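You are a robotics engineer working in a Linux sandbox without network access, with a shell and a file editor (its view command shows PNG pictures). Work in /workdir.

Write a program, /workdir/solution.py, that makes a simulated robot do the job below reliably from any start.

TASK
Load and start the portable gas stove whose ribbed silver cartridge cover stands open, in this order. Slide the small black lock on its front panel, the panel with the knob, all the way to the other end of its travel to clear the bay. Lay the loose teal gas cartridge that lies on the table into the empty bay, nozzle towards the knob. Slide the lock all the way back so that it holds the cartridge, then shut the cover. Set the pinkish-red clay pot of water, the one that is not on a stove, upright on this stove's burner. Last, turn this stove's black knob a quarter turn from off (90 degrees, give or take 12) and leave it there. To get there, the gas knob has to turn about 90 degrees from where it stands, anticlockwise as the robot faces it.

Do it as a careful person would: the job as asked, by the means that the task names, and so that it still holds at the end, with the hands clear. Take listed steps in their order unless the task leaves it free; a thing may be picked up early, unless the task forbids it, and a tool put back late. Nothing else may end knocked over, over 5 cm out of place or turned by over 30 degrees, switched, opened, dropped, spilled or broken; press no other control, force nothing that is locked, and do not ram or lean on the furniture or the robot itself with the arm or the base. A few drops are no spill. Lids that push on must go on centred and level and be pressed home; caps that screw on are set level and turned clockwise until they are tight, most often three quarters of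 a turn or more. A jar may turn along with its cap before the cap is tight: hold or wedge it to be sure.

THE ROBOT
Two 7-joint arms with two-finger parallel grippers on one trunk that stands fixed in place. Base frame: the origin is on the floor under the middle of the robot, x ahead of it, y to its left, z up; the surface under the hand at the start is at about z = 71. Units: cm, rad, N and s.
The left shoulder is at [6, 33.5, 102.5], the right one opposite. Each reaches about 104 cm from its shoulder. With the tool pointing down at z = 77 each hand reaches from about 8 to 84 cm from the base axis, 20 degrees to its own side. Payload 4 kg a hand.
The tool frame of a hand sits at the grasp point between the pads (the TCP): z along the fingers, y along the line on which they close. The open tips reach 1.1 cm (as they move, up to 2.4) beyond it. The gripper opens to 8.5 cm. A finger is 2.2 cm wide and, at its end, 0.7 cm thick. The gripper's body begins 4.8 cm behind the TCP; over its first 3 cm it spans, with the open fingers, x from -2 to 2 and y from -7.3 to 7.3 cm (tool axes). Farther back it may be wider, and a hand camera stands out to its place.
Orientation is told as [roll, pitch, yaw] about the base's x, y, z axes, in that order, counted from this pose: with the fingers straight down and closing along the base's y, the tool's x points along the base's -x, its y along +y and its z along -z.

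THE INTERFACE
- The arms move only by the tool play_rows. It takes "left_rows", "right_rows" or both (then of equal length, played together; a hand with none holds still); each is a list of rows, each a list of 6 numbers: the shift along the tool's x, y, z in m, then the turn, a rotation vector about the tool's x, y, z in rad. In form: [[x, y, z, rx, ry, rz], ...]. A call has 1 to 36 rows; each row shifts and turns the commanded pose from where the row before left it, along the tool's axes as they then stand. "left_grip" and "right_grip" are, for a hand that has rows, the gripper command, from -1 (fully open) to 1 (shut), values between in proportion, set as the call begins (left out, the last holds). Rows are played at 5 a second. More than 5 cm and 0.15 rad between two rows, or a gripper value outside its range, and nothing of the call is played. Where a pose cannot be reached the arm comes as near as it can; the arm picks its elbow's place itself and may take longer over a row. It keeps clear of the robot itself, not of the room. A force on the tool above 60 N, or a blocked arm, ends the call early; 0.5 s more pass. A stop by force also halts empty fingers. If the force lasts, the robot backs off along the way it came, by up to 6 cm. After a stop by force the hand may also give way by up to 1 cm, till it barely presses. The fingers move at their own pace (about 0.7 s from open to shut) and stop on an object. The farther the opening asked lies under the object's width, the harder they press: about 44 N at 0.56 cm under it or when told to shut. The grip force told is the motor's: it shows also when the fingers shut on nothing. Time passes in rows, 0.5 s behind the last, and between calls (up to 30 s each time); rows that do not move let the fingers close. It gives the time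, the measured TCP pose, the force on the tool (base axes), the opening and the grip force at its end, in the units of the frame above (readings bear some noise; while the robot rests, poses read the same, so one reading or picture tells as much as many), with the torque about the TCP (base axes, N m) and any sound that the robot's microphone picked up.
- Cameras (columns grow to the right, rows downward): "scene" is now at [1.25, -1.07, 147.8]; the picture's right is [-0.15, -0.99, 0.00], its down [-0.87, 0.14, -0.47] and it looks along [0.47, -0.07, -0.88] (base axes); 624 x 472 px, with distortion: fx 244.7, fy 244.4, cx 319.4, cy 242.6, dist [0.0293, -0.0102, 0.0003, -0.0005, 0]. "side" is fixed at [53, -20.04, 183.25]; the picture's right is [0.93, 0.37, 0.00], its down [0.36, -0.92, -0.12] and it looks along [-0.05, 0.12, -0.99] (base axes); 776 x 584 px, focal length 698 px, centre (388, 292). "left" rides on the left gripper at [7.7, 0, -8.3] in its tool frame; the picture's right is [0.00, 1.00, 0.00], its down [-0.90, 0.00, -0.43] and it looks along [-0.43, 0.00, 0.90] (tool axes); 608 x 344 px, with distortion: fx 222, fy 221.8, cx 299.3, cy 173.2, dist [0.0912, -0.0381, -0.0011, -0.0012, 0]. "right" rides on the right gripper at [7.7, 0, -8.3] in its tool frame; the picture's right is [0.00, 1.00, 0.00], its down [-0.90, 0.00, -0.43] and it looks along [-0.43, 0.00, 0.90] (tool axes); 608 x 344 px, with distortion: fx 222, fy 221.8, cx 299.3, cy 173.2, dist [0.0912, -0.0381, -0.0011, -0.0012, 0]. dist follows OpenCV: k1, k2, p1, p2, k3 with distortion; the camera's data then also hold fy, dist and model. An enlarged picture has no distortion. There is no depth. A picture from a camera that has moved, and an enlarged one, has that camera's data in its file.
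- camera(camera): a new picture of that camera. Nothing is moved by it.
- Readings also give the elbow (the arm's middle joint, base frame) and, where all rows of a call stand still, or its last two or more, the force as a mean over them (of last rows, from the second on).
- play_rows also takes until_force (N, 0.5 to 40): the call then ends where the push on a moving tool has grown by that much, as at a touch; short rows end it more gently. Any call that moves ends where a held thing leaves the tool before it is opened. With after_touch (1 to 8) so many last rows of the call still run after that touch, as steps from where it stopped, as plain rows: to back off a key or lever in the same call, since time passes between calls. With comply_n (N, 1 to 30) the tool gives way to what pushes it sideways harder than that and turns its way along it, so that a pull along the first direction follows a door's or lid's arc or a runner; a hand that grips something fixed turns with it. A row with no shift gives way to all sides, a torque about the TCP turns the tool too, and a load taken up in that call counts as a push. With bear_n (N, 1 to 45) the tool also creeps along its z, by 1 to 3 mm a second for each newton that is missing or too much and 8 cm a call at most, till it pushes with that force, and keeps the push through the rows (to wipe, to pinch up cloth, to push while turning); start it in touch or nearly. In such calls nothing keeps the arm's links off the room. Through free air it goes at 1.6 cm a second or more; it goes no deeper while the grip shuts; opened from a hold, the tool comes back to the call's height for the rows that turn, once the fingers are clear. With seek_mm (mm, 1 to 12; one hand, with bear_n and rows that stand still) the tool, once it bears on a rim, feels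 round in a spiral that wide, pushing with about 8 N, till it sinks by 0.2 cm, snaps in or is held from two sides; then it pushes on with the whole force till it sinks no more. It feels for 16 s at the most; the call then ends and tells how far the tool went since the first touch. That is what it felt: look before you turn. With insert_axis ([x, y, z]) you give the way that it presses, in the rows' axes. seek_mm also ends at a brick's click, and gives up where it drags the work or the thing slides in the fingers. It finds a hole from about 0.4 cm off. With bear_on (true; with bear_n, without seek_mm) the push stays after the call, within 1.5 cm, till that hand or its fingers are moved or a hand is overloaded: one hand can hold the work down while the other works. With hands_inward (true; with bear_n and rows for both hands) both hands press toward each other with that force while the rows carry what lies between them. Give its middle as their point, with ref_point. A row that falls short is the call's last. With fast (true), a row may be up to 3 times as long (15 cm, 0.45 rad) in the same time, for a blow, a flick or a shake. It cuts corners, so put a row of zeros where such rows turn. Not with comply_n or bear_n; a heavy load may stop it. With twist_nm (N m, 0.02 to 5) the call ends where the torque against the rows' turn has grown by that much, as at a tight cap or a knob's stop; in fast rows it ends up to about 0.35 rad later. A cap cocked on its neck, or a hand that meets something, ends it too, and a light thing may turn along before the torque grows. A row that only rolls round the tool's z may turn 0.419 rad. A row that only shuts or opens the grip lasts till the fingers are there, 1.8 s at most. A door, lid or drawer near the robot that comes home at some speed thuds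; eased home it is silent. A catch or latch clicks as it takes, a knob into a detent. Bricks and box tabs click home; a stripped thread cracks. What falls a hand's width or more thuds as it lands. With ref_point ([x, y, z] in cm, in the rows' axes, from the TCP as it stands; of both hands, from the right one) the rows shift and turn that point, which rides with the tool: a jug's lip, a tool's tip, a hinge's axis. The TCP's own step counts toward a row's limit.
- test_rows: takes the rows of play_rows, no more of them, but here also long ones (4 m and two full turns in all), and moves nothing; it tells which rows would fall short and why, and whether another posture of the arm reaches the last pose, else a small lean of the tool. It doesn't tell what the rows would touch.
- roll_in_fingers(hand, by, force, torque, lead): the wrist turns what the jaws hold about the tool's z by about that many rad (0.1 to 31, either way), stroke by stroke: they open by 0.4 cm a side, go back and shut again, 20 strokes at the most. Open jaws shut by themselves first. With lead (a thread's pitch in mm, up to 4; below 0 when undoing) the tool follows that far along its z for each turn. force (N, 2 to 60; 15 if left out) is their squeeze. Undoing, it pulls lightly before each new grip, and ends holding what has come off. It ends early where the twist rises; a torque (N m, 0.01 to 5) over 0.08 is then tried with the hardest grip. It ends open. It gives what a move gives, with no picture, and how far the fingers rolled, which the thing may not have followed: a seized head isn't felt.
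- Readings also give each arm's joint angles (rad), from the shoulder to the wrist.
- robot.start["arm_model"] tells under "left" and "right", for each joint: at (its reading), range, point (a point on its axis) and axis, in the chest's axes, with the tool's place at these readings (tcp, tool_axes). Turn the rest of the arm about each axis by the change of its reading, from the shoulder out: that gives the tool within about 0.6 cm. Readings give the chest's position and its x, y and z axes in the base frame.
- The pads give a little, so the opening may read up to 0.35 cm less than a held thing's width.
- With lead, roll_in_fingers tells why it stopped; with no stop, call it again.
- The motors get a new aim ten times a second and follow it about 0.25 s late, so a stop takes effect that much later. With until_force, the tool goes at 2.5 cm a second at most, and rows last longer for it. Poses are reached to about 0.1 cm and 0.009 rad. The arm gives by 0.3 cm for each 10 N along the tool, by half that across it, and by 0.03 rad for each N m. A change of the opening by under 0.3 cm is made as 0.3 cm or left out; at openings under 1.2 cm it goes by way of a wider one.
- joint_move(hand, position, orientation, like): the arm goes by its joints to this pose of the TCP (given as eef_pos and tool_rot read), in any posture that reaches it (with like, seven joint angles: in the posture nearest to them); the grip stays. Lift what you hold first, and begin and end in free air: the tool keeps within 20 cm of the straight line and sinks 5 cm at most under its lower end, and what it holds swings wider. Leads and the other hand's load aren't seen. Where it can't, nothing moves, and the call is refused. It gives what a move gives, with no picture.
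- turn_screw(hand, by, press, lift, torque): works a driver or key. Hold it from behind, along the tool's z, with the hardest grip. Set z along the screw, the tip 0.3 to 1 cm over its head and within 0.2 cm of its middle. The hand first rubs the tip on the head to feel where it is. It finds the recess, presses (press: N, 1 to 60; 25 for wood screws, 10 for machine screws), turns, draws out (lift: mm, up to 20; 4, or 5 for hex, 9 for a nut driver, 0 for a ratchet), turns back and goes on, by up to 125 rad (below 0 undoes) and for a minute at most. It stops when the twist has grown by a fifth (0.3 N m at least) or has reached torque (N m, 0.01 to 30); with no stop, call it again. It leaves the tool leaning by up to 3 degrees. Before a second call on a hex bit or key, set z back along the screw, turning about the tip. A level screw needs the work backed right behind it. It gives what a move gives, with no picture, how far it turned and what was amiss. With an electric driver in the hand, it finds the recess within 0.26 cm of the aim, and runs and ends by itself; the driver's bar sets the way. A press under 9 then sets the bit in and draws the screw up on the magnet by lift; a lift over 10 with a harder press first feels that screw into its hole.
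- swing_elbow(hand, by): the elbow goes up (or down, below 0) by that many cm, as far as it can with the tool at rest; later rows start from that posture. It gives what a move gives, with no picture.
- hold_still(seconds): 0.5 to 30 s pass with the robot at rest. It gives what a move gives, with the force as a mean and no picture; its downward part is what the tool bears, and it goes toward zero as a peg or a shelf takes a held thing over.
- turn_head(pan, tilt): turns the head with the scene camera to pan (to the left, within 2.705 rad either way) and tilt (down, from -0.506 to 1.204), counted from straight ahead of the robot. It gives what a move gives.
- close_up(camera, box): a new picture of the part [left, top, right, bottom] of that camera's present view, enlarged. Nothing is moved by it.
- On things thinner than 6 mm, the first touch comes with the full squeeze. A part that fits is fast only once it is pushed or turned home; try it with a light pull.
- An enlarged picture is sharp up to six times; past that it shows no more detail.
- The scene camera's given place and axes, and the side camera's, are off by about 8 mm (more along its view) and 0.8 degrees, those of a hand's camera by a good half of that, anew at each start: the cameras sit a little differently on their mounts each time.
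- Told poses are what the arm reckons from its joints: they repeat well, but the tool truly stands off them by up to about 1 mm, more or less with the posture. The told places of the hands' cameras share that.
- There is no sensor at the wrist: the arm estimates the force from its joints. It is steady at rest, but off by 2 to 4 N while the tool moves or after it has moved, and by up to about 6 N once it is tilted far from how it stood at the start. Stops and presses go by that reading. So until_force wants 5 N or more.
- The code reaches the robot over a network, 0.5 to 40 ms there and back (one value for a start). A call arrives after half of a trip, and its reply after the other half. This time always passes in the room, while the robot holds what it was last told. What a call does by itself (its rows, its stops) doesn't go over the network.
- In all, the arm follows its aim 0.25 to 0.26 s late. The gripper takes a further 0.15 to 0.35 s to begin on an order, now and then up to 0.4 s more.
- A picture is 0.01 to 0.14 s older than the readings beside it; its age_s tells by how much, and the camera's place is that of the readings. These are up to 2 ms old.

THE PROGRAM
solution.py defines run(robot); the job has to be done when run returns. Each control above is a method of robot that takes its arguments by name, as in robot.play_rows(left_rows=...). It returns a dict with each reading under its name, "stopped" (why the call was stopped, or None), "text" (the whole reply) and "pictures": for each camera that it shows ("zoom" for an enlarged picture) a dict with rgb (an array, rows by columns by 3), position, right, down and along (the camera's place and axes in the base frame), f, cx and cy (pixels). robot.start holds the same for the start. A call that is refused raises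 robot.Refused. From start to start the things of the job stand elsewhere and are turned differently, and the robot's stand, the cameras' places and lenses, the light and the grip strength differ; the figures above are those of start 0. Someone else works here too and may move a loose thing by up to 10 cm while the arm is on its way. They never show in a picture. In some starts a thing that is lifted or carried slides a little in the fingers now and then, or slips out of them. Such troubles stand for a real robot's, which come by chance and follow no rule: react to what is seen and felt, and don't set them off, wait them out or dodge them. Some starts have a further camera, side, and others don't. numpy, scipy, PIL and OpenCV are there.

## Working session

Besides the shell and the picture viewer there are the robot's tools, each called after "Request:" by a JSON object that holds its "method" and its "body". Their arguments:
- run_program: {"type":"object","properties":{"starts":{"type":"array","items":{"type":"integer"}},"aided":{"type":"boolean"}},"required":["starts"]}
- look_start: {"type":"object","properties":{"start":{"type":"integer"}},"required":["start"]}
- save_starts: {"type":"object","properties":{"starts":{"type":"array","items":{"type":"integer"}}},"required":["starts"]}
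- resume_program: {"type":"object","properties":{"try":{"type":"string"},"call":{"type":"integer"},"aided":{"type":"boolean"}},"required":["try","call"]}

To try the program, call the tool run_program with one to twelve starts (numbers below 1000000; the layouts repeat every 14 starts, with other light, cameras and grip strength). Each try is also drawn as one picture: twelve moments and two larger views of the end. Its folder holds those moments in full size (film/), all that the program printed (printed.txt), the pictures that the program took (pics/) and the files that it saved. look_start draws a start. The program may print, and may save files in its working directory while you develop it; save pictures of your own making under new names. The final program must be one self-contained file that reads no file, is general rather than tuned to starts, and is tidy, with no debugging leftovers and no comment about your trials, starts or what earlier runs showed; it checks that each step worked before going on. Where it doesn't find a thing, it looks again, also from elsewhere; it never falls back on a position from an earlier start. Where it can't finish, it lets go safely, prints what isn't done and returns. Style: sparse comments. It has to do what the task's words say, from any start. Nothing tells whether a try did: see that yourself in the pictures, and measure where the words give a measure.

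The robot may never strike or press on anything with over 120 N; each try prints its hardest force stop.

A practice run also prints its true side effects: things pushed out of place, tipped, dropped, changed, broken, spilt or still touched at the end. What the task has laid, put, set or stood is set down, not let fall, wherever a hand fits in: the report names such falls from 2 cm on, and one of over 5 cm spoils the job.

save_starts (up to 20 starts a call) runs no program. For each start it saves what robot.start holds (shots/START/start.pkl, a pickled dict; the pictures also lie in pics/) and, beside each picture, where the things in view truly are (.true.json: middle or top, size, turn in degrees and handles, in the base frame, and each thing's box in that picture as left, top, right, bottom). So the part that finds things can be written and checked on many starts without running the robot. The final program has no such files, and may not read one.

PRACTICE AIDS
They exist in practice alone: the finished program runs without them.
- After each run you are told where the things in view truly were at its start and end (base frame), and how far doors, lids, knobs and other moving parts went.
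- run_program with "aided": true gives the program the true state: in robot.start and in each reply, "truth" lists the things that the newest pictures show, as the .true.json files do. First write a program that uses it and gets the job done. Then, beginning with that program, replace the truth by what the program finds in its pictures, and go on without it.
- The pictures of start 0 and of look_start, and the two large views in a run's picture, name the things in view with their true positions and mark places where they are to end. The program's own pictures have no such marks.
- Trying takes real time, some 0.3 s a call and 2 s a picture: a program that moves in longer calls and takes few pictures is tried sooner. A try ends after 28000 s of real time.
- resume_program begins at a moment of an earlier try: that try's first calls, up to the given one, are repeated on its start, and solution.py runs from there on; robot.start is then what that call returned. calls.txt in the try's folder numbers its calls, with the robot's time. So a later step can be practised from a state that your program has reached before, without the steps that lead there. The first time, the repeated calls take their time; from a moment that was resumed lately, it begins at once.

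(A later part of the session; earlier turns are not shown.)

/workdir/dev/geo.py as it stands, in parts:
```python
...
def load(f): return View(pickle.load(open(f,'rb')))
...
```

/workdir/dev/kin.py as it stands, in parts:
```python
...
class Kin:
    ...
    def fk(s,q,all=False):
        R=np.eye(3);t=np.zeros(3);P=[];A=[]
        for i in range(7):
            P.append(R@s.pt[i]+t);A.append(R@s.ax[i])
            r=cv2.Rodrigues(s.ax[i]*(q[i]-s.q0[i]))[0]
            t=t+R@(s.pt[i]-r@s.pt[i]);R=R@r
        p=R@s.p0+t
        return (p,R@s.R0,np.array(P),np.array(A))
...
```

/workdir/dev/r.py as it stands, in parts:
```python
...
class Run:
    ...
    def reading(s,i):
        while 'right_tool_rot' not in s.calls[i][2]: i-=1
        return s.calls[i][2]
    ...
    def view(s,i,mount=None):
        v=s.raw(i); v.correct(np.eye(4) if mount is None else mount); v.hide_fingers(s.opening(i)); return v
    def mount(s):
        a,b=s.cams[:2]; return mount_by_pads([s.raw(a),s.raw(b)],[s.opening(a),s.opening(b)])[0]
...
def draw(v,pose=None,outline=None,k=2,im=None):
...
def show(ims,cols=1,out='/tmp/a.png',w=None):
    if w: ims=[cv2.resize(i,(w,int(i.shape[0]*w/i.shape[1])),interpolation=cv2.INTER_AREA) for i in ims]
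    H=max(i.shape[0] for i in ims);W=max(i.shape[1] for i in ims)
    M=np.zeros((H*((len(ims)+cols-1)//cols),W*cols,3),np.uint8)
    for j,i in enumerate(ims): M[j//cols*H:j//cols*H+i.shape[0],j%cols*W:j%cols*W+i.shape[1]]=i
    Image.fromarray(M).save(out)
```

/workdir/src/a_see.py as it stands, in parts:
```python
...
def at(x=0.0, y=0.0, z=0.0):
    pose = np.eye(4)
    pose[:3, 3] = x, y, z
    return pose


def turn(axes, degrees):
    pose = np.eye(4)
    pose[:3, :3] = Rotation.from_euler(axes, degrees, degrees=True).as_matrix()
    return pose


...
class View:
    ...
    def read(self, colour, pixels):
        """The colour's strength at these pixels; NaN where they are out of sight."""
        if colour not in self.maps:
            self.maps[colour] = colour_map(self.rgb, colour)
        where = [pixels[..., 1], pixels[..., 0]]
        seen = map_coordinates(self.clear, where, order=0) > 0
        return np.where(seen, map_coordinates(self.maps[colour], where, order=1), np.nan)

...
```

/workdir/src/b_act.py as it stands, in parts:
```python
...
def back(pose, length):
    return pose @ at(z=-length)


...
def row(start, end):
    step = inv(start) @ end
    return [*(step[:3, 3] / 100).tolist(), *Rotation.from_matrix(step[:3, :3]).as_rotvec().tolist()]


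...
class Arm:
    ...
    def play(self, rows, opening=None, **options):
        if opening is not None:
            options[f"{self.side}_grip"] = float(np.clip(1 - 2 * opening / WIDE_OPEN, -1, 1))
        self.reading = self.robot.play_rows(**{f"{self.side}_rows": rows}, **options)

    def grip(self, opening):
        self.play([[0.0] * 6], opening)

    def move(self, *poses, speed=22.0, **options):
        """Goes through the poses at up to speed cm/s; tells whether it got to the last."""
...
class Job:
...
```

```bash
cd /workdir; cat > lg <<'E'
#!/bin/sh
# lg run from-pattern [count]
cat runs/$1*/log.txt | sed "s/'until_force'/uf/; s/'right_grip': \(-\?[0-9.]\{3,4\}\)[0-9]*/g \1/; s/stopped in row \([0-9]*\) (right hand): the/STOP \1/; s/force on the tool changed by.*/touch/" | sed -n "/${2:-.}/,\$p" | if [ -z "$Q" ]; then sed 's/ q \[[^]]*\]//'; else cat; fi | grep -v "${X:-^$}" | head -${3:-400} | cut -c1-${W:-190}
E
X='rows\|camera right$' ./lg 015_start1 'shut_cover' 60; echo; Q=1 ./lg 015_start4 shut_cover; echo;  Q=1 ./lg 015_start5 shut_cover
```

```text
121.5 #92 == shut_cover None
121.5 #93   camera scene
121.5 #93 search (0.81 [83.20 -14.00 71.04 | 0.0 0.0 0.0])
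125.9 #96 see_pot [83.76 -15.33 71.08 | 0.0 0.0 46.7]
125.9 #96 == view_pot [83.76 -15.33 71.08 | 0.0 0.0 46.7]
125.9 #96 == find_pot [83.76 -15.33 71.08 | 0.0 0.0 46.7]
131.7 #99 fit_pose ([83.85 -15.12 71.05 | 0.0 0.0 48.2] 0.65)
131.7 #99 == pot_still_there True
136.0 #101 fit_pose ([83.91 -15.14 71.12 | 0.0 0.0 46.1] 0.66)
136.0 #101 == pot_still_there True
160.1 #109 == carry_pot None
163.6 #112   camera right pot=([43.4, 26.8, 84.4], 91.0, 0)
163.6 #112 fit_pose ([44.88 8.71 71.04 | 0.0 0.0 4.0] 0.64)
163.6 #112 == inspect None
165.6 #115 see_pot [42.60 26.52 80.96 | 0.0 0.0 108.4]
165.6 #115 == view_pot [42.60 26.52 80.96 | 0.0 0.0 108.4]
165.6 #115 == set_pot None
169.9 #119 fit_pose ([44.93 8.91 70.96 | 0.0 0.0 4.5] 1.00)
169.9 #119 knob_angle 2.00
169.9 #119 == read_knob 2.00
181.7 #126 == push_knob None
183.0 #128   camera right knob=70.7
183.0 #128 knob_angle 72.00
194.9 #133 == twist_knob None
199.2 #138   camera right knob=89.1 guard=([43.7, 26.2, 80.9], -85.0, 0)
199.2 #138 fit_pose ([45.02 8.90 70.92 | 0.0 0.0 4.4] 1.00)
199.2 #138 knob_angle 91.38
199.2 #138 == read_knob 91.38
202.7 #142 flame_seen 6
203.9 #145 flame_seen 0
203.9 #145 == burning False
208.8 #150 knob_angle 89.34
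218.9 #155 == twist_knob None
223.3 #160   camera right lock=4.2 knob=90.3
223.3 #160 fit_pose ([45.05 8.92 70.90 | 0.0 0.0 4.5] 1.00)
223.3 #160 knob_angle 91.41
223.3 #160 == read_knob 91.41
226.8 #164 flame_seen 9
227.9 #167 flame_seen 0
227.9 #167 == burning False
232.9 #172 knob_angle 90.78
242.0 #177 == twist_knob None
246.3 #182   camera right knob=89.8
246.3 #182 fit_pose ([45.08 8.94 70.91 | 0.0 0.0 4.6] 1.00)
246.3 #182 knob_angle 92.40
246.3 #182 == read_knob 92.40
249.8 #186 flame_seen 10
251.0 #189 flame_seen 0
251.0 #189 == burning False
255.9 #194 knob_angle 91.83
265.6 #199 == twist_knob None
270.0 #204   camera right knob=89.1
270.0 #204 fit_pose ([45.09 8.93 70.88 | 0.0 0.0 4.7] 1.00)
270.0 #204 knob_angle 91.87
270.0 #204 == read_knob 91.87
273.5 #208 flame_seen 7
274.6 #211 flame_seen 0
274.6 #211 == burning False
281.1 #213 == stand_clear None

107.8 #80 == shut_cover None
107.8 #81   camera scene
107.8 #81 search (0.45 [91.60 0.40 71.10 | 0.0 0.0 0.0])
112.0 #83   rows 17  [50.02, -35.99, 102.97] F [-0.3, 2.7, -0.7] w 8.53 q [-0.7, 0.5, -0.9, 1.5, 0.4, 1.4, 2.9] 
113.3 #84   turn_head {'pan': -0.5, 'tilt': 0.95}
113.3 #85   camera scene
113.3 #85 search (0.73 [93.20 1.20 71.10 | 0.0 0.0 0.0])
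117.6 #87   rows 18 {g -1.0} [78.14, -2.09, 94.02] F [0.6, 0.9, -0.5] w 8.53 q [0.2, 0.9, -0.6, 1.0, 0.9, 0.8, 2.4] 
118.5 #88   rows 2  [78.12, -2.11, 92.81] F [1.7, 1.6, -0.8] w 8.53 q [0.2, 0.9, -0.6, 1.1, 0.9, 0.8, 2.3] 
118.5 #89   camera right
118.5 #89 see_pot [90.63 -0.36 71.12 | 0.0 0.0 101.6]
118.5 #89 == view_pot [90.63 -0.36 71.12 | 0.0 0.0 101.6]
118.5 #89 == find_pot [90.63 -0.36 71.12 | 0.0 0.0 101.6]
123.0 #91   rows 17 {g 0.06} [79.98, -6.58, 83.85] F [0.3, 0.2, -0.1] w 4.0 q [0.1, 1.1, -0.6, 0.9, 0.5, 0.8, 1.5] 
123.0 #92   camera right
123.0 #92 fit_pose ([90.65 -0.25 71.21 | 0.0 0.0 101.2] 0.49)
123.0 #92 == pot_still_there True
127.3 #93   rows 12 {uf: 8} [82.89, -4.8, 76.5] F [0.7, -0.2, 0.2] w 4.0 q [0.2, 1.3, -0.5, 0.7, 0.5, 0.8, 1.6] 
127.3 #94   camera right
127.3 #94 fit_pose ([90.70 -0.23 71.20 | 0.0 0.0 101.8] 0.35)
127.3 #94 == pot_still_there False
129.4 #95   rows 7  [79.93, -6.57, 83.7] F [0.6, 1.6, -0.7] w 4.0 q [0.1, 1.1, -0.5, 0.9, 0.5, 0.8, 1.5] 
129.4 #95 == carry_pot None
130.9 #96   rows 5  [79.84, -6.5, 94.07] F [1.3, 0.4, -1.2] w 4.0 q [0.1, 1.0, -0.6, 0.8, 0.5, 1.0, 1.6] 
134.9 #98   rows 17 {g -1.0} [39.67, 6.21, 95.94] F [0.9, 0.5, 0.4] w 8.53 q [0.3, 0.7, -0.9, 1.4, 0.5, 1.2, 2.0] 
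134.9 #99   camera right
134.9 #99 fit_pose ([49.83 3.91 71.10 | 0.0 0.0 3.9] 1.00)
134.9 #99 == inspect None
137.1 #101   rows 8 {g -1.0} [39.74, 18.85, 108.47] F [0.4, 1.0, -1.8] w 8.53 q [0.8, 0.7, -0.8, 0.8, 0.7, 1.6, 2.0] 
137.1 #102   camera right
137.1 #102 see_pot None
137.1 #102 == view_pot None
137.1 #103   camera scene
137.1 #103 search (0.73 [93.20 1.20 71.10 | 0.0 0.0 0.0])
141.4 #105   rows 18 {g -1.0} [78.31, -2.01, 94.07] F [0.4, 1.1, -0.9] w 8.53 q [0.2, 1.0, -0.7, 1.0, 1.0, 0.9, 2.3] 
142.3 #106   rows 2  [78.2, -2.08, 92.85] F [1.2, 0.8, -0.3] w 8.53 q [0.2, 1.0, -0.7, 1.0, 1.0, 0.8, 2.3] 
142.3 #107   camera right
142.3 #107 see_pot [90.65 -0.35 71.12 | 0.0 0.0 101.9]
142.3 #107 == view_pot [90.65 -0.35 71.12 | 0.0 0.0 101.9]
142.3 #107 == find_pot [90.65 -0.35 71.12 | 0.0 0.0 101.9]
146.8 #109   rows 17 {g 0.06} [79.93, -6.6, 83.66] F [0.2, 0.7, 0.5] w 4.0 q [0.1, 1.1, -0.6, 0.9, 0.6, 0.8, 1.5] 
146.8 #110   camera right
146.8 #110 fit_pose ([90.64 -0.26 71.20 | 0.0 0.0 101.4] 0.50)
146.8 #110 == pot_still_there True
151.1 #111   rows 12 {uf: 8} [82.86, -4.84, 76.51] F [0.4, 1.2, 0.8] w 4.0 q [0.1, 1.3, -0.6, 0.7, 0.7, 0.8, 1.5] 
151.1 #112   camera right
151.1 #112 fit_pose ([90.63 -0.24 71.19 | 0.0 0.0 101.9] 0.35)
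151.1 #112 == pot_still_there False
153.2 #113   rows 7  [79.9, -6.56, 83.77] F [0.3, 1.1, -1.4] w 4.0 q [0.1, 1.1, -0.6, 0.9, 0.6, 0.8, 1.5] 
153.2 #113 == carry_pot None
154.7 #114   rows 5  [79.95, -6.48, 94.07] F [1.0, 0.0, -1.7] w 4.0 q [0.1, 1.0, -0.7, 0.8, 0.6, 1.0, 1.5] 
158.7 #116   rows 17 {g -1.0} [39.63, 6.33, 96.24] F [0.7, 0.5, -0.3] w 8.53 q [0.3, 0.7, -1.0, 1.4, 0.6, 1.2, 1.9] 
158.7 #117   camera right
158.7 #117 fit_pose ([49.76 3.86 71.10 | 0.0 0.0 3.8] 1.00)
158.7 #117 == inspect None
160.9 #119   rows 8 {g -1.0} [39.77, 18.94, 108.37] F [0.8, 0.2, -0.7] w 8.53 q [0.8, 0.8, -0.9, 0.8, 0.8, 1.6, 2.0] 
160.9 #120   camera right
160.9 #120 see_pot None
160.9 #120 == view_pot None
160.9 #121   camera scene
160.9 #121 search (0.73 [93.20 1.20 71.10 | 0.0 0.0 0.0])
165.2 #123   rows 18 {g -1.0} [78.39, -2.08, 94.13] F [0.7, 2.4, -0.2] w 8.53 q [0.2, 1.0, -0.8, 1.0, 1.1, 0.9, 2.3] 
166.1 #124   rows 2  [78.11, -2.11, 92.85] F [1.0, 0.9, -1.9] w 8.53 q [0.2, 1.0, -0.8, 1.1, 1.1, 0.9, 2.3] 
166.1 #125   camera right
166.1 #125 see_pot [90.66 -0.42 71.12 | 0.0 0.0 101.9]
166.1 #125 == view_pot [90.66 -0.42 71.12 | 0.0 0.0 101.9]
166.1 #125 == find_pot [90.66 -0.42 71.12 | 0.0 0.0 101.9]
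170.6 #127   rows 17 {g 0.06} [79.96, -6.61, 83.73] F [0.9, 1.2, 0.4] w 4.0 q [0.1, 1.1, -0.7, 0.9, 0.7, 0.8, 1.4] 
170.6 #128   camera right
170.6 #128 fit_pose ([90.64 -0.28 71.20 | 0.0 0.0 101.4] 0.49)
170.6 #128 == pot_still_there True
174.9 #129   rows 12 {uf: 8} [83.01, -4.9, 76.43] F [1.2, -0.2, 0.6] w 4.0 q [0.1, 1.3, -0.7, 0.7, 0.8, 0.8, 1.5] 
174.9 #130   camera right
174.9 #130 fit_pose ([90.69 -0.28 71.19 | 0.0 0.0 102.4] 0.35)
174.9 #130 == pot_still_there False
176.9 #131   rows 7  [79.97, -6.68, 83.7] F [1.6, 1.2, -2.0] w 4.0 q [0.1, 1.1, -0.7, 0.9, 0.7, 0.8, 1.4] 
176.9 #131 == carry_pot None
178.5 #132   rows 5  [79.89, -6.59, 94.12] F [0.0, 1.0, -1.7] w 4.0 q [0.1, 1.1, -0.8, 0.8, 0.7, 1.0, 1.5] 
182.4 #134   rows 17 {g -1.0} [39.63, 6.2, 95.96] F [-0.1, 0.0, -0.3] w 8.53 q [0.2, 0.8, -1.1, 1.4, 0.6, 1.2, 1.9] 
182.4 #135   camera right
182.4 #135 fit_pose ([49.81 3.94 71.10 | 0.0 0.0 4.0] 1.00)
182.4 #135 == inspect None
184.7 #137   rows 8 {g -1.0} [39.81, 18.9, 108.43] F [-0.5, 0.3, -0.6] w 8.53 q [0.8, 0.8, -0.9, 0.8, 0.9, 1.7, 1.9] 
184.7 #138   camera right
184.7 #138 see_pot None
184.7 #138 == view_pot None
184.7 #139   camera scene
184.7 #139 search (0.73 [93.20 1.20 71.10 | 0.0 0.0 0.0])
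189.0 #141   rows 18 {g -1.0} [78.25, -2.19, 94.16] F [0.1, 1.7, 0.2] w 8.53 q [0.1, 1.0, -0.8, 1.0, 1.2, 0.9, 2.3] 
189.9 #142   rows 2  [78.19, -2.17, 92.81] F [0.9, 0.9, -0.5] w 8.53 q [0.1, 1.0, -0.8, 1.1, 1.2, 0.9, 2.2] 
189.9 #143   camera right
189.9 #143 see_pot [91.43 -0.13 71.12 | 0.0 0.0 92.7]
189.9 #143 == view_pot [91.43 -0.13 71.12 | 0.0 0.0 92.7]
189.9 #143 == find_pot [91.43 -0.13 71.12 | 0.0 0.0 92.7]
194.4 #145   rows 17 {g 0.06} [80.64, -6.33, 83.71] F [0.3, 0.7, -1.1] w 3.96 q [0.0, 1.2, -0.8, 0.9, 0.8, 0.9, 1.4] 
194.4 #146   camera right
194.4 #146 fit_pose ([90.66 -0.26 71.14 | 0.0 0.0 96.4] 0.41)
194.4 #146 == pot_still_there True
198.7 #147   rows 12 {uf: 8} [83.67, -4.52, 76.52] F [0.3, 0.1, -0.4] w 3.96 q [0.1, 1.4, -0.8, 0.7, 0.9, 0.9, 1.5] 
198.7 #148   camera right
198.7 #148 fit_pose ([91.83 -0.05 71.20 | 0.0 0.0 94.0] 0.51)
198.7 #148 == pot_still_there True
201.1 #149   rows 1 {g 1.0} [83.44, -4.61, 75.89] F [0.3, 1.0, 0.1] w 0.8 q [0.1, 1.4, -0.8, 0.6, 0.9, 0.9, 1.5] 
203.8 #150   rows 8  [82.9, -4.58, 75.92] F [0.8, 0.4, 0.6] w 0.8 q [0.1, 1.4, -0.8, 0.6, 0.8, 0.9, 1.5] STOP 8 arm was blocked; the commanded pose is now the measured
205.7 #151   rows 3 {uf: 9} [83.57, -4.65, 75.77] F [0.7, 0.6, 0.5] w 0.8 q [0.1, 1.4, -0.8, 0.6, 0.8, 0.9, 1.5] 
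207.9 #152   rows 1 {g 0.06} [83.47, -4.73, 75.47] F [1.1, 1.3, 0.2] w 3.96 q [0.1, 1.4, -0.8, 0.7, 0.9, 0.8, 1.5] 
209.8 #153   rows 7  [80.36, -6.47, 82.7] F [1.0, 0.6, -0.9] w 3.96 q [0.0, 1.2, -0.8, 0.9, 0.8, 0.8, 1.4] 
209.8 #153 == put_back None
211.6 #154   rows 6  [80.39, -6.48, 94.12] F [0.8, 0.7, -1.3] w 3.96 q [0.1, 1.1, -0.9, 0.8, 0.8, 1.1, 1.5] 
215.5 #155   rows 17 {g -1.0} [49.92, -35.99, 103.01] F [-0.2, 1.5, -0.8] w 8.53 q [-0.8, 0.7, -1.4, 1.5, 0.7, 1.5, 2.6] 
215.5 #155 == stand_clear None

107.2 #80 == shut_cover None
107.2 #81   camera scene
107.2 #81 search (0.36 [89.20 -6.40 71.14 | 0.0 0.0 0.0])
111.1 #83   rows 16  [50.1, -35.97, 102.87] F [0.6, 0.7, -0.7] w 8.53 q [-0.7, 0.5, -1.0, 1.5, 0.4, 1.4, 2.8] 
112.4 #84   turn_head {'pan': -0.5, 'tilt': 0.95}
112.4 #85   camera scene
112.4 #85 search (0.78 [90.80 -6.40 71.14 | 0.0 0.0 0.0])
116.2 #87   rows 16 {g -1.0} [78.76, -9.31, 96.0] F [0.6, -0.1, -0.1] w 8.53 q [0.1, 1.0, -0.8, 0.8, 0.8, 1.1, 2.6] 
116.2 #88   camera right
116.2 #88 see_pot [89.40 -6.96 71.22 | 0.0 0.0 6.5]
116.2 #88 == view_pot [89.40 -6.96 71.22 | 0.0 0.0 6.5]
116.2 #88 == find_pot [89.40 -6.96 71.22 | 0.0 0.0 6.5]
119.0 #90   rows 9 {g 0.06} [81.99, -15.49, 83.29] F [2.0, -0.1, -0.2] w 3.95 q [0.0, 1.0, -0.5, 1.1, 1.0, 0.6, 1.8] 
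119.0 #91   camera right
119.0 #91 fit_pose ([89.44 -7.03 71.37 | 0.0 0.0 6.3] 0.87)
119.0 #91 == pot_still_there True
123.3 #92   rows 12 {uf: 8} [86.37, -15.32, 76.62] F [1.7, -0.3, 0.3] w 3.95 q [0.1, 1.2, -0.5, 0.9, 1.0, 0.6, 1.9] 
123.3 #93   camera right
123.3 #93 fit_pose ([89.91 -7.39 71.31 | 0.0 0.0 7.1] 0.46)
123.3 #93 == pot_still_there True
124.7 #94   rows 1 {g 1.0} [86.39, -15.32, 76.62] F [3.1, -0.5, -0.6] w 0.6 q [0.1, 1.2, -0.5, 0.9, 1.0, 0.6, 1.9] 
126.6 #95   rows 7  [85.92, -15.38, 77.24] F [1.4, -1.2, -8.6] w 0.6 q [0.1, 1.2, -0.5, 0.9, 1.0, 0.7, 1.9] 
129.6 #96   rows 14  [83.57, -15.61, 93.7] F [2.5, -0.5, 0.6] w 0.0 q [0.0, 1.0, -0.6, 1.0, 0.9, 0.8, 2.0] STOP 12 held thing left the tool; the commanded pose is now th
130.9 #97   rows 1 {g 0.06} [83.56, -15.62, 93.69] F [1.6, 0.1, 0.2] w 4.0 q [0.0, 1.0, -0.6, 1.0, 0.9, 0.8, 2.0] 
132.9 #98   rows 7  [79.09, -15.98, 100.33] F [0.7, 1.4, -1.5] w 4.0 q [-0.0, 0.8, -0.6, 1.1, 0.8, 0.8, 2.0] 
132.9 #98 == put_back None
133.8 #99   rows 2  [79.1, -15.97, 100.29] F [0.7, 1.4, -1.5] w 4.0 q [-0.0, 0.8, -0.6, 1.1, 0.8, 0.8, 2.0] 
137.1 #100   rows 14 {g -1.0} [49.92, -35.95, 103.01] F [1.1, 0.1, -0.2] w 8.53 q [-0.7, 0.5, -1.0, 1.5, 0.4, 1.4, 2.8] 
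137.1 #100 == stand_clear None
```

View /workdir/runs/015_start5/film.png

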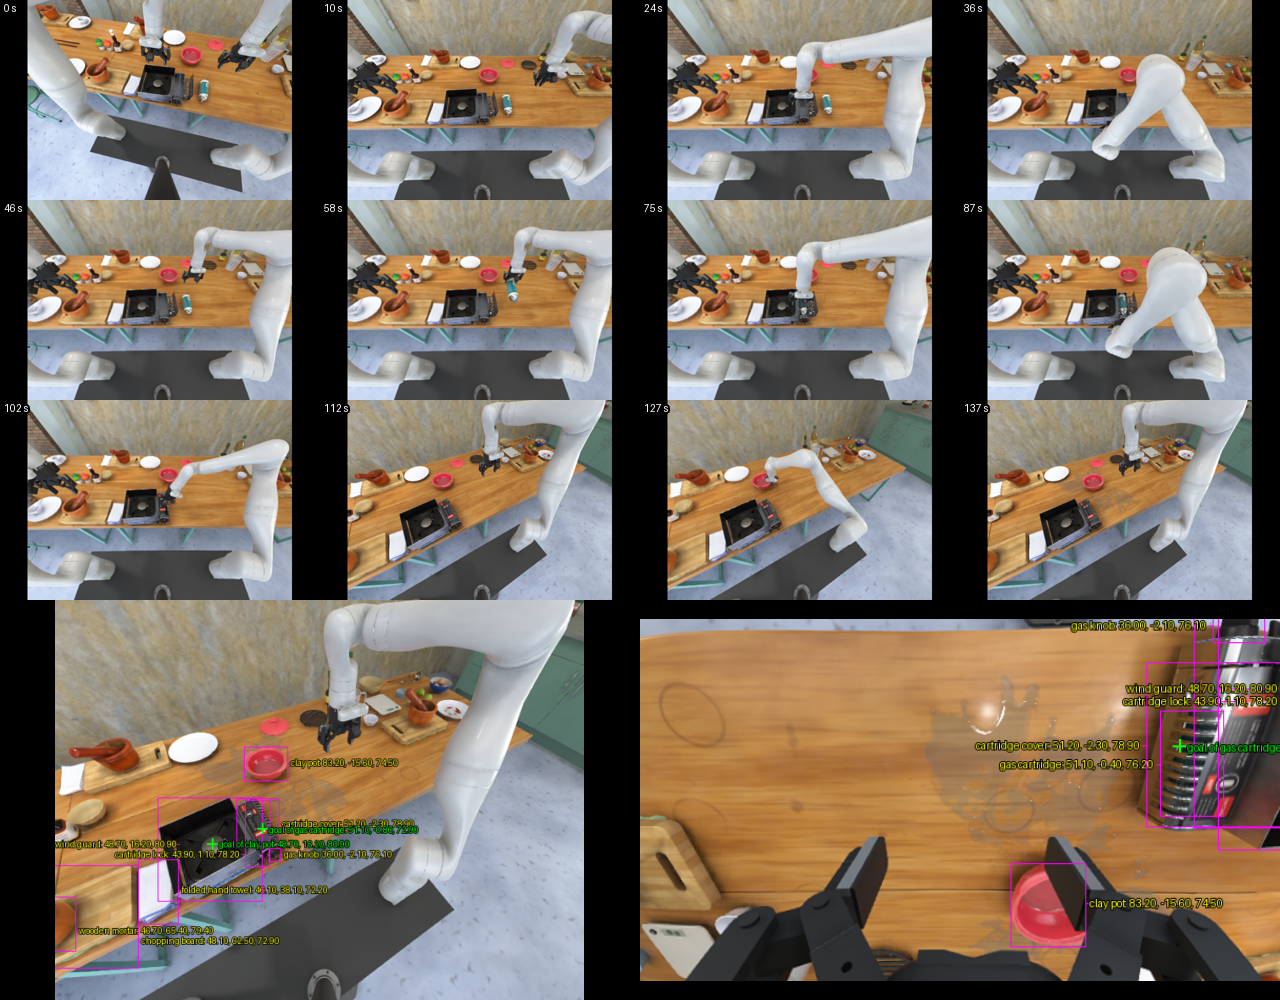

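```bash
cd /workdir; cat > /tmp/x.py <<'E'
exec(open('/workdir/dev/r.py').read())
for tag,rng in (('015_start4',(145,147,149,150,151,152,153)),('015_start5',(90,92,94,95,96)),('014_start0',(86,88,89,90))):
    r=Run(tag)
    for i in rng:
        d=r.calls[i][2]; print(tag,i,d['right_eef_pos'],d['right_tool_rot'],'F',d['right_contact_force'],'M',d['right_moment'],d['right_joint angles'],d['right_elbow'],d['right_grip_force'])
        t=d['text'].split('\n'); k=[j for j,l in enumerate(t) if l.startswith('head pan')][0]
        if t[k+1:]: print('    ',t[k+1:])
r=Run('015_start4'); m=r.mount(); r5=Run('015_start5'); m5=r5.mount()
show([draw(r.view(i,m),k=1) for i in (89,92,94,148)]+[draw(r5.view(i,m5),k=1) for i in (91,93)],2)
E
python /tmp/x.py
```

```text
015_start4 145 [80.64, -6.33, 83.71] [0.454, -0.002, -1.047] F [0.3, 0.7, -1.1] M [0.21, -0.16, -0.27] [0.047, 1.185, -0.805, 0.866, 0.833, 0.876, 1.412] [44.79, -31.9, 118.8] 0.0
015_start4 147 [83.67, -4.52, 76.52] [0.454, -0.002, -1.047] F [0.3, 0.1, -0.4] M [0.22, -0.21, 0.13] [0.119, 1.363, -0.819, 0.656, 0.873, 0.871, 1.477] [46.9, -28.8, 111.61] 0.1
015_start4 149 [83.44, -4.61, 75.89] [0.421, 0.011, -1.047] F [0.3, 1.0, 0.1] M [-0.17, 0.66, -0.03] [0.134, 1.388, -0.831, 0.593, 0.853, 0.929, 1.513] [47.0, -28.2, 110.59] 44.7
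015_start4 150 [82.9, -4.58, 75.92] [0.41, 0.012, -1.047] F [0.8, 0.4, 0.6] M [-0.06, 0.28, -0.07] [0.133, 1.377, -0.817, 0.613, 0.838, 0.929, 1.506] [46.9, -28.3, 111.11] 44.0
     ['stops so far: 1', 'stopped in row 8 (right hand): the arm was blocked; the commanded pose is now the measured one']
015_start4 151 [83.57, -4.65, 75.77] [0.443, 0.003, -1.044] F [0.7, 0.6, 0.5] M [-0.01, 0.56, -0.4] [0.122, 1.374, -0.808, 0.644, 0.85, 0.874, 1.496] [47.0, -28.68, 111.21] 43.5
     ['stops so far: 1']
015_start4 152 [83.47, -4.73, 75.47] [0.468, -0.002, -1.044] F [1.1, 1.3, 0.2] M [0.06, 0.03, -0.09] [0.105, 1.36, -0.791, 0.71, 0.867, 0.812, 1.457] [46.91, -29.4, 111.81] 0.0
     ['stops so far: 1']
015_start4 153 [80.36, -6.47, 82.7] [0.468, -0.002, -1.046] F [1.0, 0.6, -0.9] M [0.2, -0.36, -0.09] [0.033, 1.182, -0.792, 0.918, 0.845, 0.82, 1.389] [44.81, -32.51, 118.9] 0.0
     ['stops so far: 1']
015_start5 90 [81.99, -15.49, 83.29] [0.276, -0.503, -0.482] F [2.0, -0.1, -0.2] M [0.37, 0.42, 0.05] [0.049, 1.044, -0.506, 1.131, 0.967, 0.63, 1.841] [42.2, -31.8, 123.9] 0.1
015_start5 92 [86.37, -15.32, 76.62] [0.283, -0.509, -0.485] F [1.7, -0.3, 0.3] M [0.17, 0.48, 0.09] [0.077, 1.229, -0.494, 0.929, 0.972, 0.609, 1.908] [45.5, -30.59, 116.89] 0.1
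015_start5 94 [86.39, -15.32, 76.62] [0.281, -0.508, -0.485] F [3.1, -0.5, -0.6] M [0.25, 0.59, 0.06] [0.077, 1.232, -0.496, 0.922, 0.969, 0.616, 1.911] [45.49, -30.59, 116.78] 42.7
015_start5 95 [85.92, -15.38, 77.24] [0.246, -0.497, -0.47] F [1.4, -1.2, -8.6] M [-0.3, 0.55, 0.09] [0.084, 1.223, -0.508, 0.904, 0.953, 0.67, 1.941] [45.4, -30.28, 117.1] 43.6
015_start5 96 [83.57, -15.61, 93.7] [0.316, -0.522, -0.508] F [2.5, -0.5, 0.6] M [0.3, 0.49, 0.13] [0.021, 0.958, -0.599, 0.998, 0.859, 0.794, 1.997] [40.2, -32.91, 127.01] 35.4
     ['stopped in row 12 (right hand): the held thing left the tool; the commanded pose is now the measured one']
014_start0 86 [76.93, -24.31, 76.46] [0.244, 0.006, -0.522] F [0.1, 0.7, -0.5] M [-0.24, -0.22, 0.01] [-0.188, 1.26, -0.714, 0.806, 0.531, 1.084, 2.36] [45.11, -41.1, 115.8] 0.0
014_start0 88 [76.92, -24.28, 76.46] [0.244, 0.003, -0.518] F [0.2, 1.1, -0.5] M [-0.27, -0.26, 0.1] [-0.188, 1.26, -0.716, 0.808, 0.531, 1.082, 2.363] [45.11, -41.1, 115.8] 44.3
014_start0 89 [76.78, -24.5, 78.46] [0.242, -0.002, -0.531] F [0.7, 1.3, -8.2] M [-0.87, 0.27, -0.16] [-0.192, 1.223, -0.716, 0.82, 0.524, 1.1, 2.346] [44.61, -41.21, 117.19] 44.5
014_start0 90 [73.9, -24.4, 92.85] [0.248, 0.0, -0.52] F [0.5, 0.8, -8.4] M [-0.71, 0.32, -0.23] [-0.222, 1.019, -0.792, 0.819, 0.485, 1.309, 2.323] [40.61, -41.49, 124.9] 43.6
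```

View /tmp/a.png

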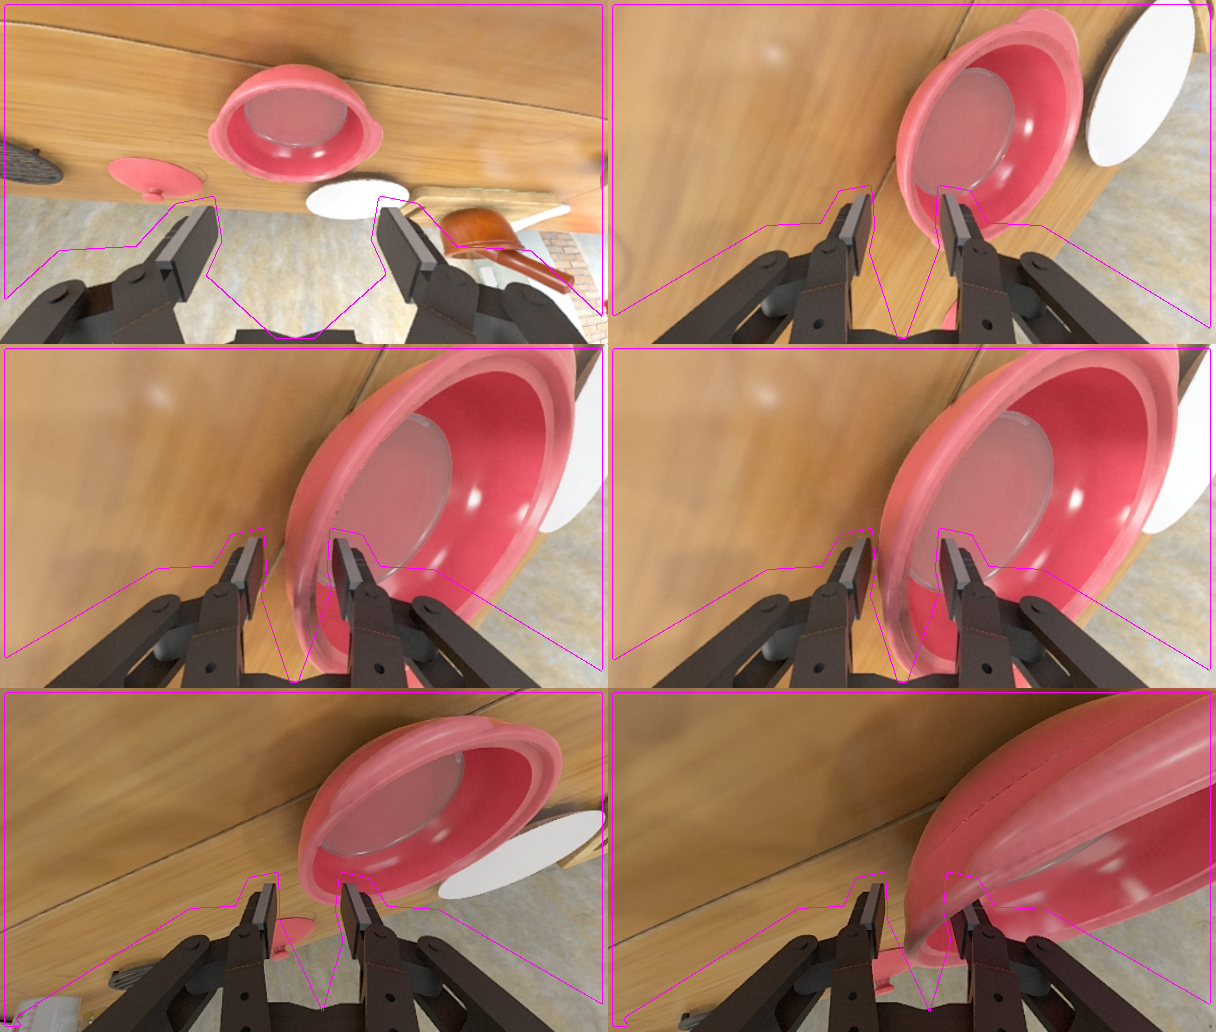

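```bash
cd /workdir; cat > exp.sh <<'E'
# exp.sh file : experiment on top of the sources; file defines main(job, arm, robot)
cd /workdir; cat src/a_see.py src/b_act.py > solution.py
cat >> solution.py <<'P'
def run(robot):
    job=Job(robot); main(job,job.arm,robot)
def tell(arm,tag=''):
    d=arm.reading; print(tag,d['clock'],d['right_eef_pos'],d['right_tool_rot'],'F',d['right_contact_force'],'M',d['right_moment'],'w',d['right_gripper_width'],d['right_joint angles'],(d['stopped'] or '')[:60])
P
cat $1 src/z_dev.py >> solution.py
E
cat > /tmp/e.py <<'E'
def main(job,arm,robot):
    tell(arm,'begin'); g=arm.pose
    arm.reading=robot.hold_still(seconds=3); tell(arm,'still')
    arm.move(at(z=2)@g,speed=3); tell(arm,'up2')
    arm.move(g,speed=3); tell(arm,'down')
    arm.move(back(g,8),speed=8); tell(arm,'back')
    for dx in (0,3,6):
        p=at(dx,-22,0)@back(g,8)@turn('x',-10)
        arm.move(p,speed=10); tell(arm,'free %d'%dx)
    arm.move(back(g,8),speed=8); arm.move(g,speed=6); tell(arm,'in')
    arm.grip(0); tell(arm,'grip')
    arm.reading=robot.hold_still(seconds=2); tell(arm,'still')
    for k in range(4):
        arm.play([row(arm.pose,at(z=1)@arm.pose),[0.]*6]); tell(arm,'up1')
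E
sh exp.sh /tmp/e.py
```

```text
(no output)
```

Request:
{"method": "resume_program", "body": {"try": "runs/015_start4", "call": 147, "aided": true}}

```text
start 4: the program ran to its end; ended at 233 s after 15 calls; force stops 0; side effects: pot is still touched; picture: runs/016_start4/film.png
truly, at the start (base frame, cm): cartridge lock middle [43.9, 6.1, 78.2], slid to 4.2 (shut 0.0, open 4.2); gas cartridge middle [52.8, -17.0, 74.2], turned -90.0 degrees; first stove cartridge bay top [51.1, 4.2, 72.9], turned -86.0 degrees; cartridge cover middle [51.8, -4.2, 77.3], turned to 100.0 degrees (shut 0.0, open 100.0); clay pot middle [90.9, -0.3, 74.5], turned -78.0 degrees; first stove burner top [48.7, 21.2, 80.9], turned -86.0 degrees; gas knob middle [36.0, 2.9, 76.1], turned to 0.0 degrees (shut 0.0, open 100.0); wind guard middle [48.7, 21.2, 80.9], turned -86.0 degrees; gas stove middle [49.0, 16.4, 76.0], turned -86.0 degrees; folded hand towel middle [46.1, 43.1, 72.2], its own corners [[36.7, 48.3, 71.3], [36.6, 47.5, 71.9], [35.7, 46.6, 72.4], [37.3, 48.3, 73.0]], 27% lying open
truly, at the end (base frame, cm): cartridge lock middle [43.9, 6.1, 78.2], slid to 4.2 (shut 0.0, open 4.2); gas cartridge middle [50.9, 4.2, 76.2], turned -86.0 degrees; first stove cartridge bay top [51.1, 4.2, 72.9], turned -86.0 degrees; cartridge cover middle [51.2, 2.7, 78.9], turned to -0.0 degrees (shut 0.0, open 100.0); clay pot middle [90.4, -1.3, 74.9], turned -86.0 degrees; first stove burner top [48.7, 21.2, 80.9], turned -86.0 degrees; gas knob middle [36.0, 2.9, 76.1], turned to 0.0 degrees (shut 0.0, open 100.0); wooden pestle middle [48.1, 67.2, 85.1], turned -100.0 degrees; gas stove middle [49.0, 16.4, 76.0], turned -86.0 degrees; folded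 hand towel middle [46.1, 43.1, 72.2], its own corners [[36.7, 48.3, 71.3], [36.6, 47.5, 71.9], [35.7, 46.6, 72.4], [37.3, 48.3, 73.0]], 27% lying open; wind guard middle [48.7, 21.2, 80.9], turned -86.0 degrees; pot lid middle [118.0, -27.0, 73.5], turned -90.0 degrees; white plate middle [117.5, 19.5, 72.5], turned -90.0 degrees; wooden mortar middle [46.7, 70.4, 79.4], turned -50.0 degrees
truly, parts that move: cartridge lock slides from 0 (shut) to 42 (open) mm: 42 at the start, -0 to 42 on the way, 42 at the end; cartridge cover turns from 0 (shut) to 100 (open) degrees: 100 at the start, -0 to 100 on the way, -0 at the end; gas knob turns from 0 (shut) to 100 (open) degrees: 0 at the start, 0 to 0 on the way, 0 at the end
begin 198.7 [83.67, -4.53, 76.49] [0.454, -0.002, -1.047] F [0.3, 0.1, -0.4] M [0.22, -0.21, 0.13] w 3.96 [0.119, 1.363, -0.819, 0.656, 0.873, 0.871, 1.477] 
still 202.3 [83.68, -4.54, 76.52] [0.454, -0.002, -1.047] F [0.3, 0.2, -0.3] M [0.21, -0.21, 0.13] w 3.96 [0.119, 1.363, -0.819, 0.656, 0.873, 0.871, 1.477] 
up2 204.2 [83.67, -4.58, 78.53] [0.45, 0.005, -1.048] F [0.8, 0.2, -0.2] M [0.13, -0.06, -0.13] w 3.96 [0.119, 1.34, -0.831, 0.641, 0.853, 0.909, 1.494] 
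down 206.2 [83.71, -4.55, 76.41] [0.454, -0.002, -1.047] F [0.6, 1.3, 0.9] M [0.08, -0.02, -0.08] w 3.96 [0.12, 1.365, -0.812, 0.656, 0.866, 0.867, 1.48] 
back 208.5 [80.6, -6.26, 83.71] [0.454, -0.002, -1.047] F [0.5, 1.5, -0.9] M [-0.08, 0.02, -0.24] w 3.96 [0.045, 1.185, -0.812, 0.869, 0.841, 0.876, 1.407] 
free 0 212.8 [80.65, -28.27, 83.73] [0.626, -0.005, -1.043] F [0.2, 2.5, 1.3] M [-0.03, 0.01, -0.23] w 3.96 [-0.483, 1.141, -0.932, 1.251, 0.874, 0.552, 1.639] 
free 3 214.2 [83.59, -28.23, 83.6] [0.632, 0.0, -1.051] F [-0.3, 0.5, 0.6] M [0.03, -0.08, -0.19] w 3.96 [-0.445, 1.199, -0.956, 1.115, 0.853, 0.614, 1.7] 
free 6 215.5 [86.62, -28.3, 83.71] [0.632, 0.0, -1.051] F [-0.7, 1.5, -0.4] M [-0.06, -0.44, -0.21] w 3.96 [-0.394, 1.258, -0.986, 0.948, 0.827, 0.698, 1.785] 
in 223.8 [83.74, -4.58, 76.61] [0.45, -0.005, -1.044] F [0.8, 0.9, -0.9] M [0.1, -0.14, -0.01] w 3.96 [0.122, 1.365, -0.815, 0.646, 0.866, 0.88, 1.489] 
grip 226.1 [83.49, -4.61, 75.9] [0.424, 0.005, -1.044] F [1.7, 1.5, 0.4] M [-0.22, 0.46, -0.06] w 0.76 [0.134, 1.384, -0.824, 0.602, 0.852, 0.92, 1.515] 
still 228.7 [83.47, -4.63, 75.9] [0.422, 0.005, -1.042] F [1.1, 1.1, 0.3] M [-0.25, 0.52, -0.08] w 0.76 [0.133, 1.384, -0.826, 0.602, 0.852, 0.922, 1.515] 
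up1 229.7 [83.17, -4.68, 75.93] [0.412, 0.01, -1.042] F [0.6, 0.4, 0.5] M [-0.1, 0.58, 0.13] w 0.76 [0.134, 1.384, -0.827, 0.595, 0.845, 0.937, 1.522] 
up1 231.1 [82.77, -4.77, 76.01] [0.384, 0.016, -1.045] F [-0.3, 0.0, -0.5] M [-0.16, 0.14, -0.39] w 0.76 [0.147, 1.388, -0.822, 0.559, 0.822, 0.983, 1.541] stopped in row 2 (right hand): the arm was blocked; the comm
up1 232.1 [82.44, -4.81, 76.08] [0.372, 0.021, -1.044] F [1.0, 0.3, -3.4] M [0.06, 0.34, -0.26] w 0.76 [0.148, 1.388, -0.824, 0.557, 0.815, 1.0, 1.545] 
up1 233.0 [82.15, -4.91, 76.11] [0.362, 0.023, -1.045] F [1.5, -1.1, -2.5] M [-0.02, 0.55, -0.24] w 0.76 [0.15, 1.386, -0.824, 0.552, 0.812, 1.016, 1.545]
```

```bash
cd /workdir; cat dev/kin.py; python -c "
import pickle
d=pickle.load(open('shots/0/start.pkl','rb')); print(d['arm_model']['right'])"
```

```text
exec(open('/workdir/dev/geo.py').read())
class Kin:
    def __init__(s,start,h):
        m=start['arm_model'][h]; s.q0=np.array(m['at']); s.lim=np.array(m['range']); c=np.array(start['chest position'])
        s.pt=np.array(m['point'])+c; s.ax=np.array(m['axis']); s.ax/=np.linalg.norm(s.ax,axis=1)[:,None]
        s.p0=np.array(m['tcp'])+c; s.R0=np.array(m['tool_axes']).T
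    def fk(s,q,all=False):
        R=np.eye(3);t=np.zeros(3);P=[];A=[]
        for i in range(7):
            P.append(R@s.pt[i]+t);A.append(R@s.ax[i])
            r=cv2.Rodrigues(s.ax[i]*(q[i]-s.q0[i]))[0]
            t=t+R@(s.pt[i]-r@s.pt[i]);R=R@r
        p=R@s.p0+t
        return (p,R@s.R0,np.array(P),np.array(A))
    def ik(s,p,R,q,it=60):
        q=np.array(q,float)
        for _ in range(it):
            a,Ra,P,A=s.fk(q)
            e=np.r_[(p-a)/30,cv2.Rodrigues(R@Ra.T)[0].ravel()]
            if np.linalg.norm(e)<1e-3: return q,True
            J=np.vstack([np.cross(A,a-P).T/30,A.T])
            for _ in range(3):
                d=J.T@np.linalg.solve(J@J.T+1e-3*np.eye(6),e)
                hit=((q<=s.lim[:,0])&(d<0))|((q>=s.lim[:,1])&(d>0))
                if not hit.any(): break
                J[:,hit]=0
            d*=min(1,.4/np.abs(d).max())
            q=np.clip(q+d,s.lim[:,0],s.lim[:,1])
        return q,False
{'at': [-0.04032, 0.3454, -0.71297, 1.45176, 0.22532, 1.4282, 2.46615], 'range': [[-3.05433, 3.05433], [-2.19911, 2.19911], [-3.05433, 3.05433], [0.03491, 2.53073], [-3.05433, 3.05433], [-2.04204, 2.04204], [-3.05433, 3.05433]], 'point': [[6.0, -33.0, -12.84], [5.98, -33.54, 0.0], [13.07, -34.46, 19.8], [19.81, -34.25, 39.73], [35.54, -20.85, 36.9], [43.71, -14.29, 35.39], [43.69, -14.28, 18.64]], 'axis': [[0.0, 0.0, 1.0], [0.0403, 0.9992, 0.0], [-0.3383, 0.0136, -0.9409], [-0.5845, 0.7806, 0.2214], [-0.7725, -0.6188, 0.1426], [-0.6252, 0.7805, 0.0002], [0.0006, 0.0002, 1.0]], 'slides': [False, False, False, False, False, False, False], 'tcp': [43.68, -14.28, 4.44], 'tool_axes': [[-1.0, 0.0002, 0.0006], [0.0002, 1.0, -0.0002], [-0.0006, -0.0002, -1.0]]}
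```

```bash
cd /workdir; cat > dev/tq.py <<'E'
exec(open('/workdir/dev/r.py').read())
src=open('/workdir/dev/kin.py').read().split('\n',1)[1]; exec(src)
K=Kin(pickle.load(open('/workdir/shots/0/start.pkl','rb')),'right')
def tau(q,load=0,off=(0,0,0),hand=1.0):
    p,R,P,A=K.fk(np.array(q)); S,E,W=P[1],P[3],P[5]; z=R[:,2]
    ms=[(1.1636,S+(E-S)*.236),(1.1636,S+(E-S)*.78),(0.93,E+(W-E)*.21),(0.678,E+(W-E)*.85),(0.678,W+z*4.5),(0.5,W+z*9),(hand,W+z*21),(load,p+off)]
    return [sum(m*9.81*np.cross((c-P[j])/100,[0,0,-1])@A[j] for m,c in ms[k:]) for j,k in((1,0),(2,1),(3,2),(4,3),(5,4))]
E
cat > /tmp/x.py <<'E'
exec(open('/workdir/dev/tq.py').read())
for tag,rng,off in (('015_start4',(147,150),(7.7,4.5,0)),('015_start5',(92,95,96),(3.5,8,0)),('014_start0',(86,89,90),(4.5,7.7,0)),('015_start1',(100,103,104),(7,6,0))):
    r=Run(tag)
    for i in rng:
        d=r.reading(i); q=d['right_joint angles']; print(tag,i,d['right_eef_pos'],q,np.array(tau(q)),np.array(tau(q,.77,np.array(off))))
E
python /tmp/x.py;  Q=1 ./lg 015_start1 find_pot 14;  Q=1 ./lg 015_start3 find_pot 14
```

```text
015_start4 147 [83.67, -4.52, 76.52] [0.119, 1.363, -0.819, 0.656, 0.873, 0.871, 1.477] [28.95  4.77  6.81 -0.09  1.22] [35.66  6.53  9.53 -0.21  2.92]
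015_start4 150 [82.9, -4.58, 75.92] [0.133, 1.377, -0.817, 0.613, 0.838, 0.929, 1.506] [29.06  4.53  6.77 -0.03  1.12] [35.72  6.2   9.43 -0.08  2.72]
015_start5 92 [86.37, -15.32, 76.62] [0.077, 1.229, -0.494, 0.929, 0.972, 0.609, 1.908] [28.04  3.63  8.3  -0.61  1.09] [34.51  5.08 11.59 -0.77  2.57]
015_start5 95 [85.92, -15.38, 77.24] [0.084, 1.223, -0.508, 0.904, 0.953, 0.67, 1.941] [28.08  3.59  8.32 -0.64  1.05] [34.52  4.99 11.59 -0.82  2.48]
015_start5 96 [83.57, -15.61, 93.7] [0.021, 0.958, -0.599, 0.998, 0.859, 0.794, 1.997] [25.86  3.93  9.06 -0.69  1.26] [32.02  5.46 12.61 -0.88  2.85]
014_start0 86 [76.93, -24.31, 76.46] [-0.188, 1.26, -0.714, 0.806, 0.531, 1.084, 2.36] [27.14  5.06  6.82  0.43  0.46] [32.51  7.31  9.07  1.21  1.33]
014_start0 89 [76.78, -24.5, 78.46] [-0.192, 1.223, -0.716, 0.82, 0.524, 1.1, 2.346] [26.93  5.06  6.98  0.42  0.48] [32.28  7.29  9.29  1.19  1.37]
014_start0 90 [73.9, -24.4, 92.85] [-0.222, 1.019, -0.792, 0.819, 0.485, 1.309, 2.323] [25.21  4.89  7.58  0.45  0.5 ] [30.27  7.01 10.17  1.27  1.41]
015_start1 100 [75.02, -13.84, 76.47] [0.26, 1.103, -0.143, 0.977, 0.319, 0.869, 0.902] [26.79  1.14  8.49 -0.33  0.54] [32.83  1.53 11.69 -0.41  1.65]
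015_start1 103 [74.94, -13.58, 78.48] [0.264, 1.08, -0.15, 0.958, 0.314, 0.916, 0.909] [26.73  1.16  8.65 -0.33  0.53] [32.77  1.55 11.88 -0.42  1.63]
015_start1 104 [72.0, -13.83, 92.77] [0.26, 0.857, -0.178, 0.962, 0.286, 1.131, 0.939] [24.8   1.15  9.33 -0.37  0.55] [30.61  1.54 12.75 -0.47  1.67]
125.9 #96 == find_pot [83.76 -15.33 71.08 | 0.0 0.0 46.7]
131.7 #98   rows 24 {g 0.06} [73.15, -13.46, 84.29] F [-0.4, -1.2, -0.8] w 3.99 q [0.3, 1.0, -0.2, 1.0, 0.3, 1.0, 0.9] 
131.7 #99   camera right
131.7 #99 fit_pose ([83.85 -15.12 71.05 | 0.0 0.0 48.2] 0.65)
131.7 #99 == pot_still_there True
136.0 #100   rows 12 {uf: 8} [75.02, -13.84, 76.47] F [-0.1, -0.7, 0.1] w 3.99 q [0.3, 1.1, -0.1, 1.0, 0.3, 0.9, 0.9] 
136.0 #101   camera right
136.0 #101 fit_pose ([83.91 -15.14 71.12 | 0.0 0.0 46.1] 0.66)
136.0 #101 == pot_still_there True
137.4 #102   rows 1 {g 1.0} [75.08, -14.05, 76.48] F [1.3, -3.4, 0.4] w 0.72 q [0.3, 1.1, -0.1, 1.0, 0.3, 0.9, 0.9] 
140.0 #103   rows 7  [74.94, -13.58, 78.48] F [0.3, -0.1, -7.9] w 0.72 q [0.3, 1.1, -0.2, 1.0, 0.3, 0.9, 0.9] 
143.1 #104   rows 13  [72.0, -13.83, 92.77] F [-0.3, -1.2, -8.8] w 0.72 q [0.3, 0.9, -0.2, 1.0, 0.3, 1.1, 0.9] 
149.6 #105   rows 30  [35.96, 21.72, 92.9] F [-0.6, -1.4, -9.3] w 0.72 q [1.0, 0.7, -0.3, 1.2, 0.4, 1.0, 0.7] 
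152.3 #106   rows 7  [35.71, 21.73, 88.33] F [0.1, -0.4, -8.6] w 0.72 q [1.0, 0.8, -0.3, 1.3, 0.5, 0.9, 0.7] 
110.2 #84 == find_pot [79.81 -14.38 71.06 | 0.0 0.0 96.2]
114.3 #86   rows 16 {g 0.06} [70.46, -19.9, 84.29] F [-1.5, -0.4, 0.1] w 4.0 q [-0.0, 0.9, -0.4, 1.2, 0.3, 0.8, 1.7] 
114.3 #87   camera right
114.3 #87 fit_pose ([79.87 -14.24 71.18 | 0.0 0.0 95.8] 0.51)
114.3 #87 == pot_still_there True
118.6 #88   rows 12 {uf: 8} [72.06, -18.78, 76.44] F [-1.4, -0.8, 2.1] w 4.0 q [-0.0, 1.0, -0.4, 1.2, 0.3, 0.7, 1.7] 
118.6 #89   camera right
118.6 #89 fit_pose ([79.57 -13.92 71.08 | 0.0 0.0 96.2] 0.29)
118.6 #89 == pot_still_there False
120.5 #90   rows 7  [70.37, -19.72, 84.21] F [-0.5, 0.0, -0.5] w 4.0 q [-0.0, 0.9, -0.4, 1.2, 0.3, 0.8, 1.7] 
120.5 #90 == carry_pot None
122.0 #91   rows 5  [70.42, -19.77, 94.05] F [-1.0, 0.6, 0.4] w 4.0 q [-0.0, 0.8, -0.4, 1.1, 0.3, 1.1, 1.8] 
126.2 #93   rows 18 {g -1.0} [34.66, 11.19, 95.96] F [0.9, -0.9, 0.0] w 8.52 q [0.5, 0.6, -0.7, 1.4, 0.4, 1.1, 1.9] 
126.2 #94   camera right
```

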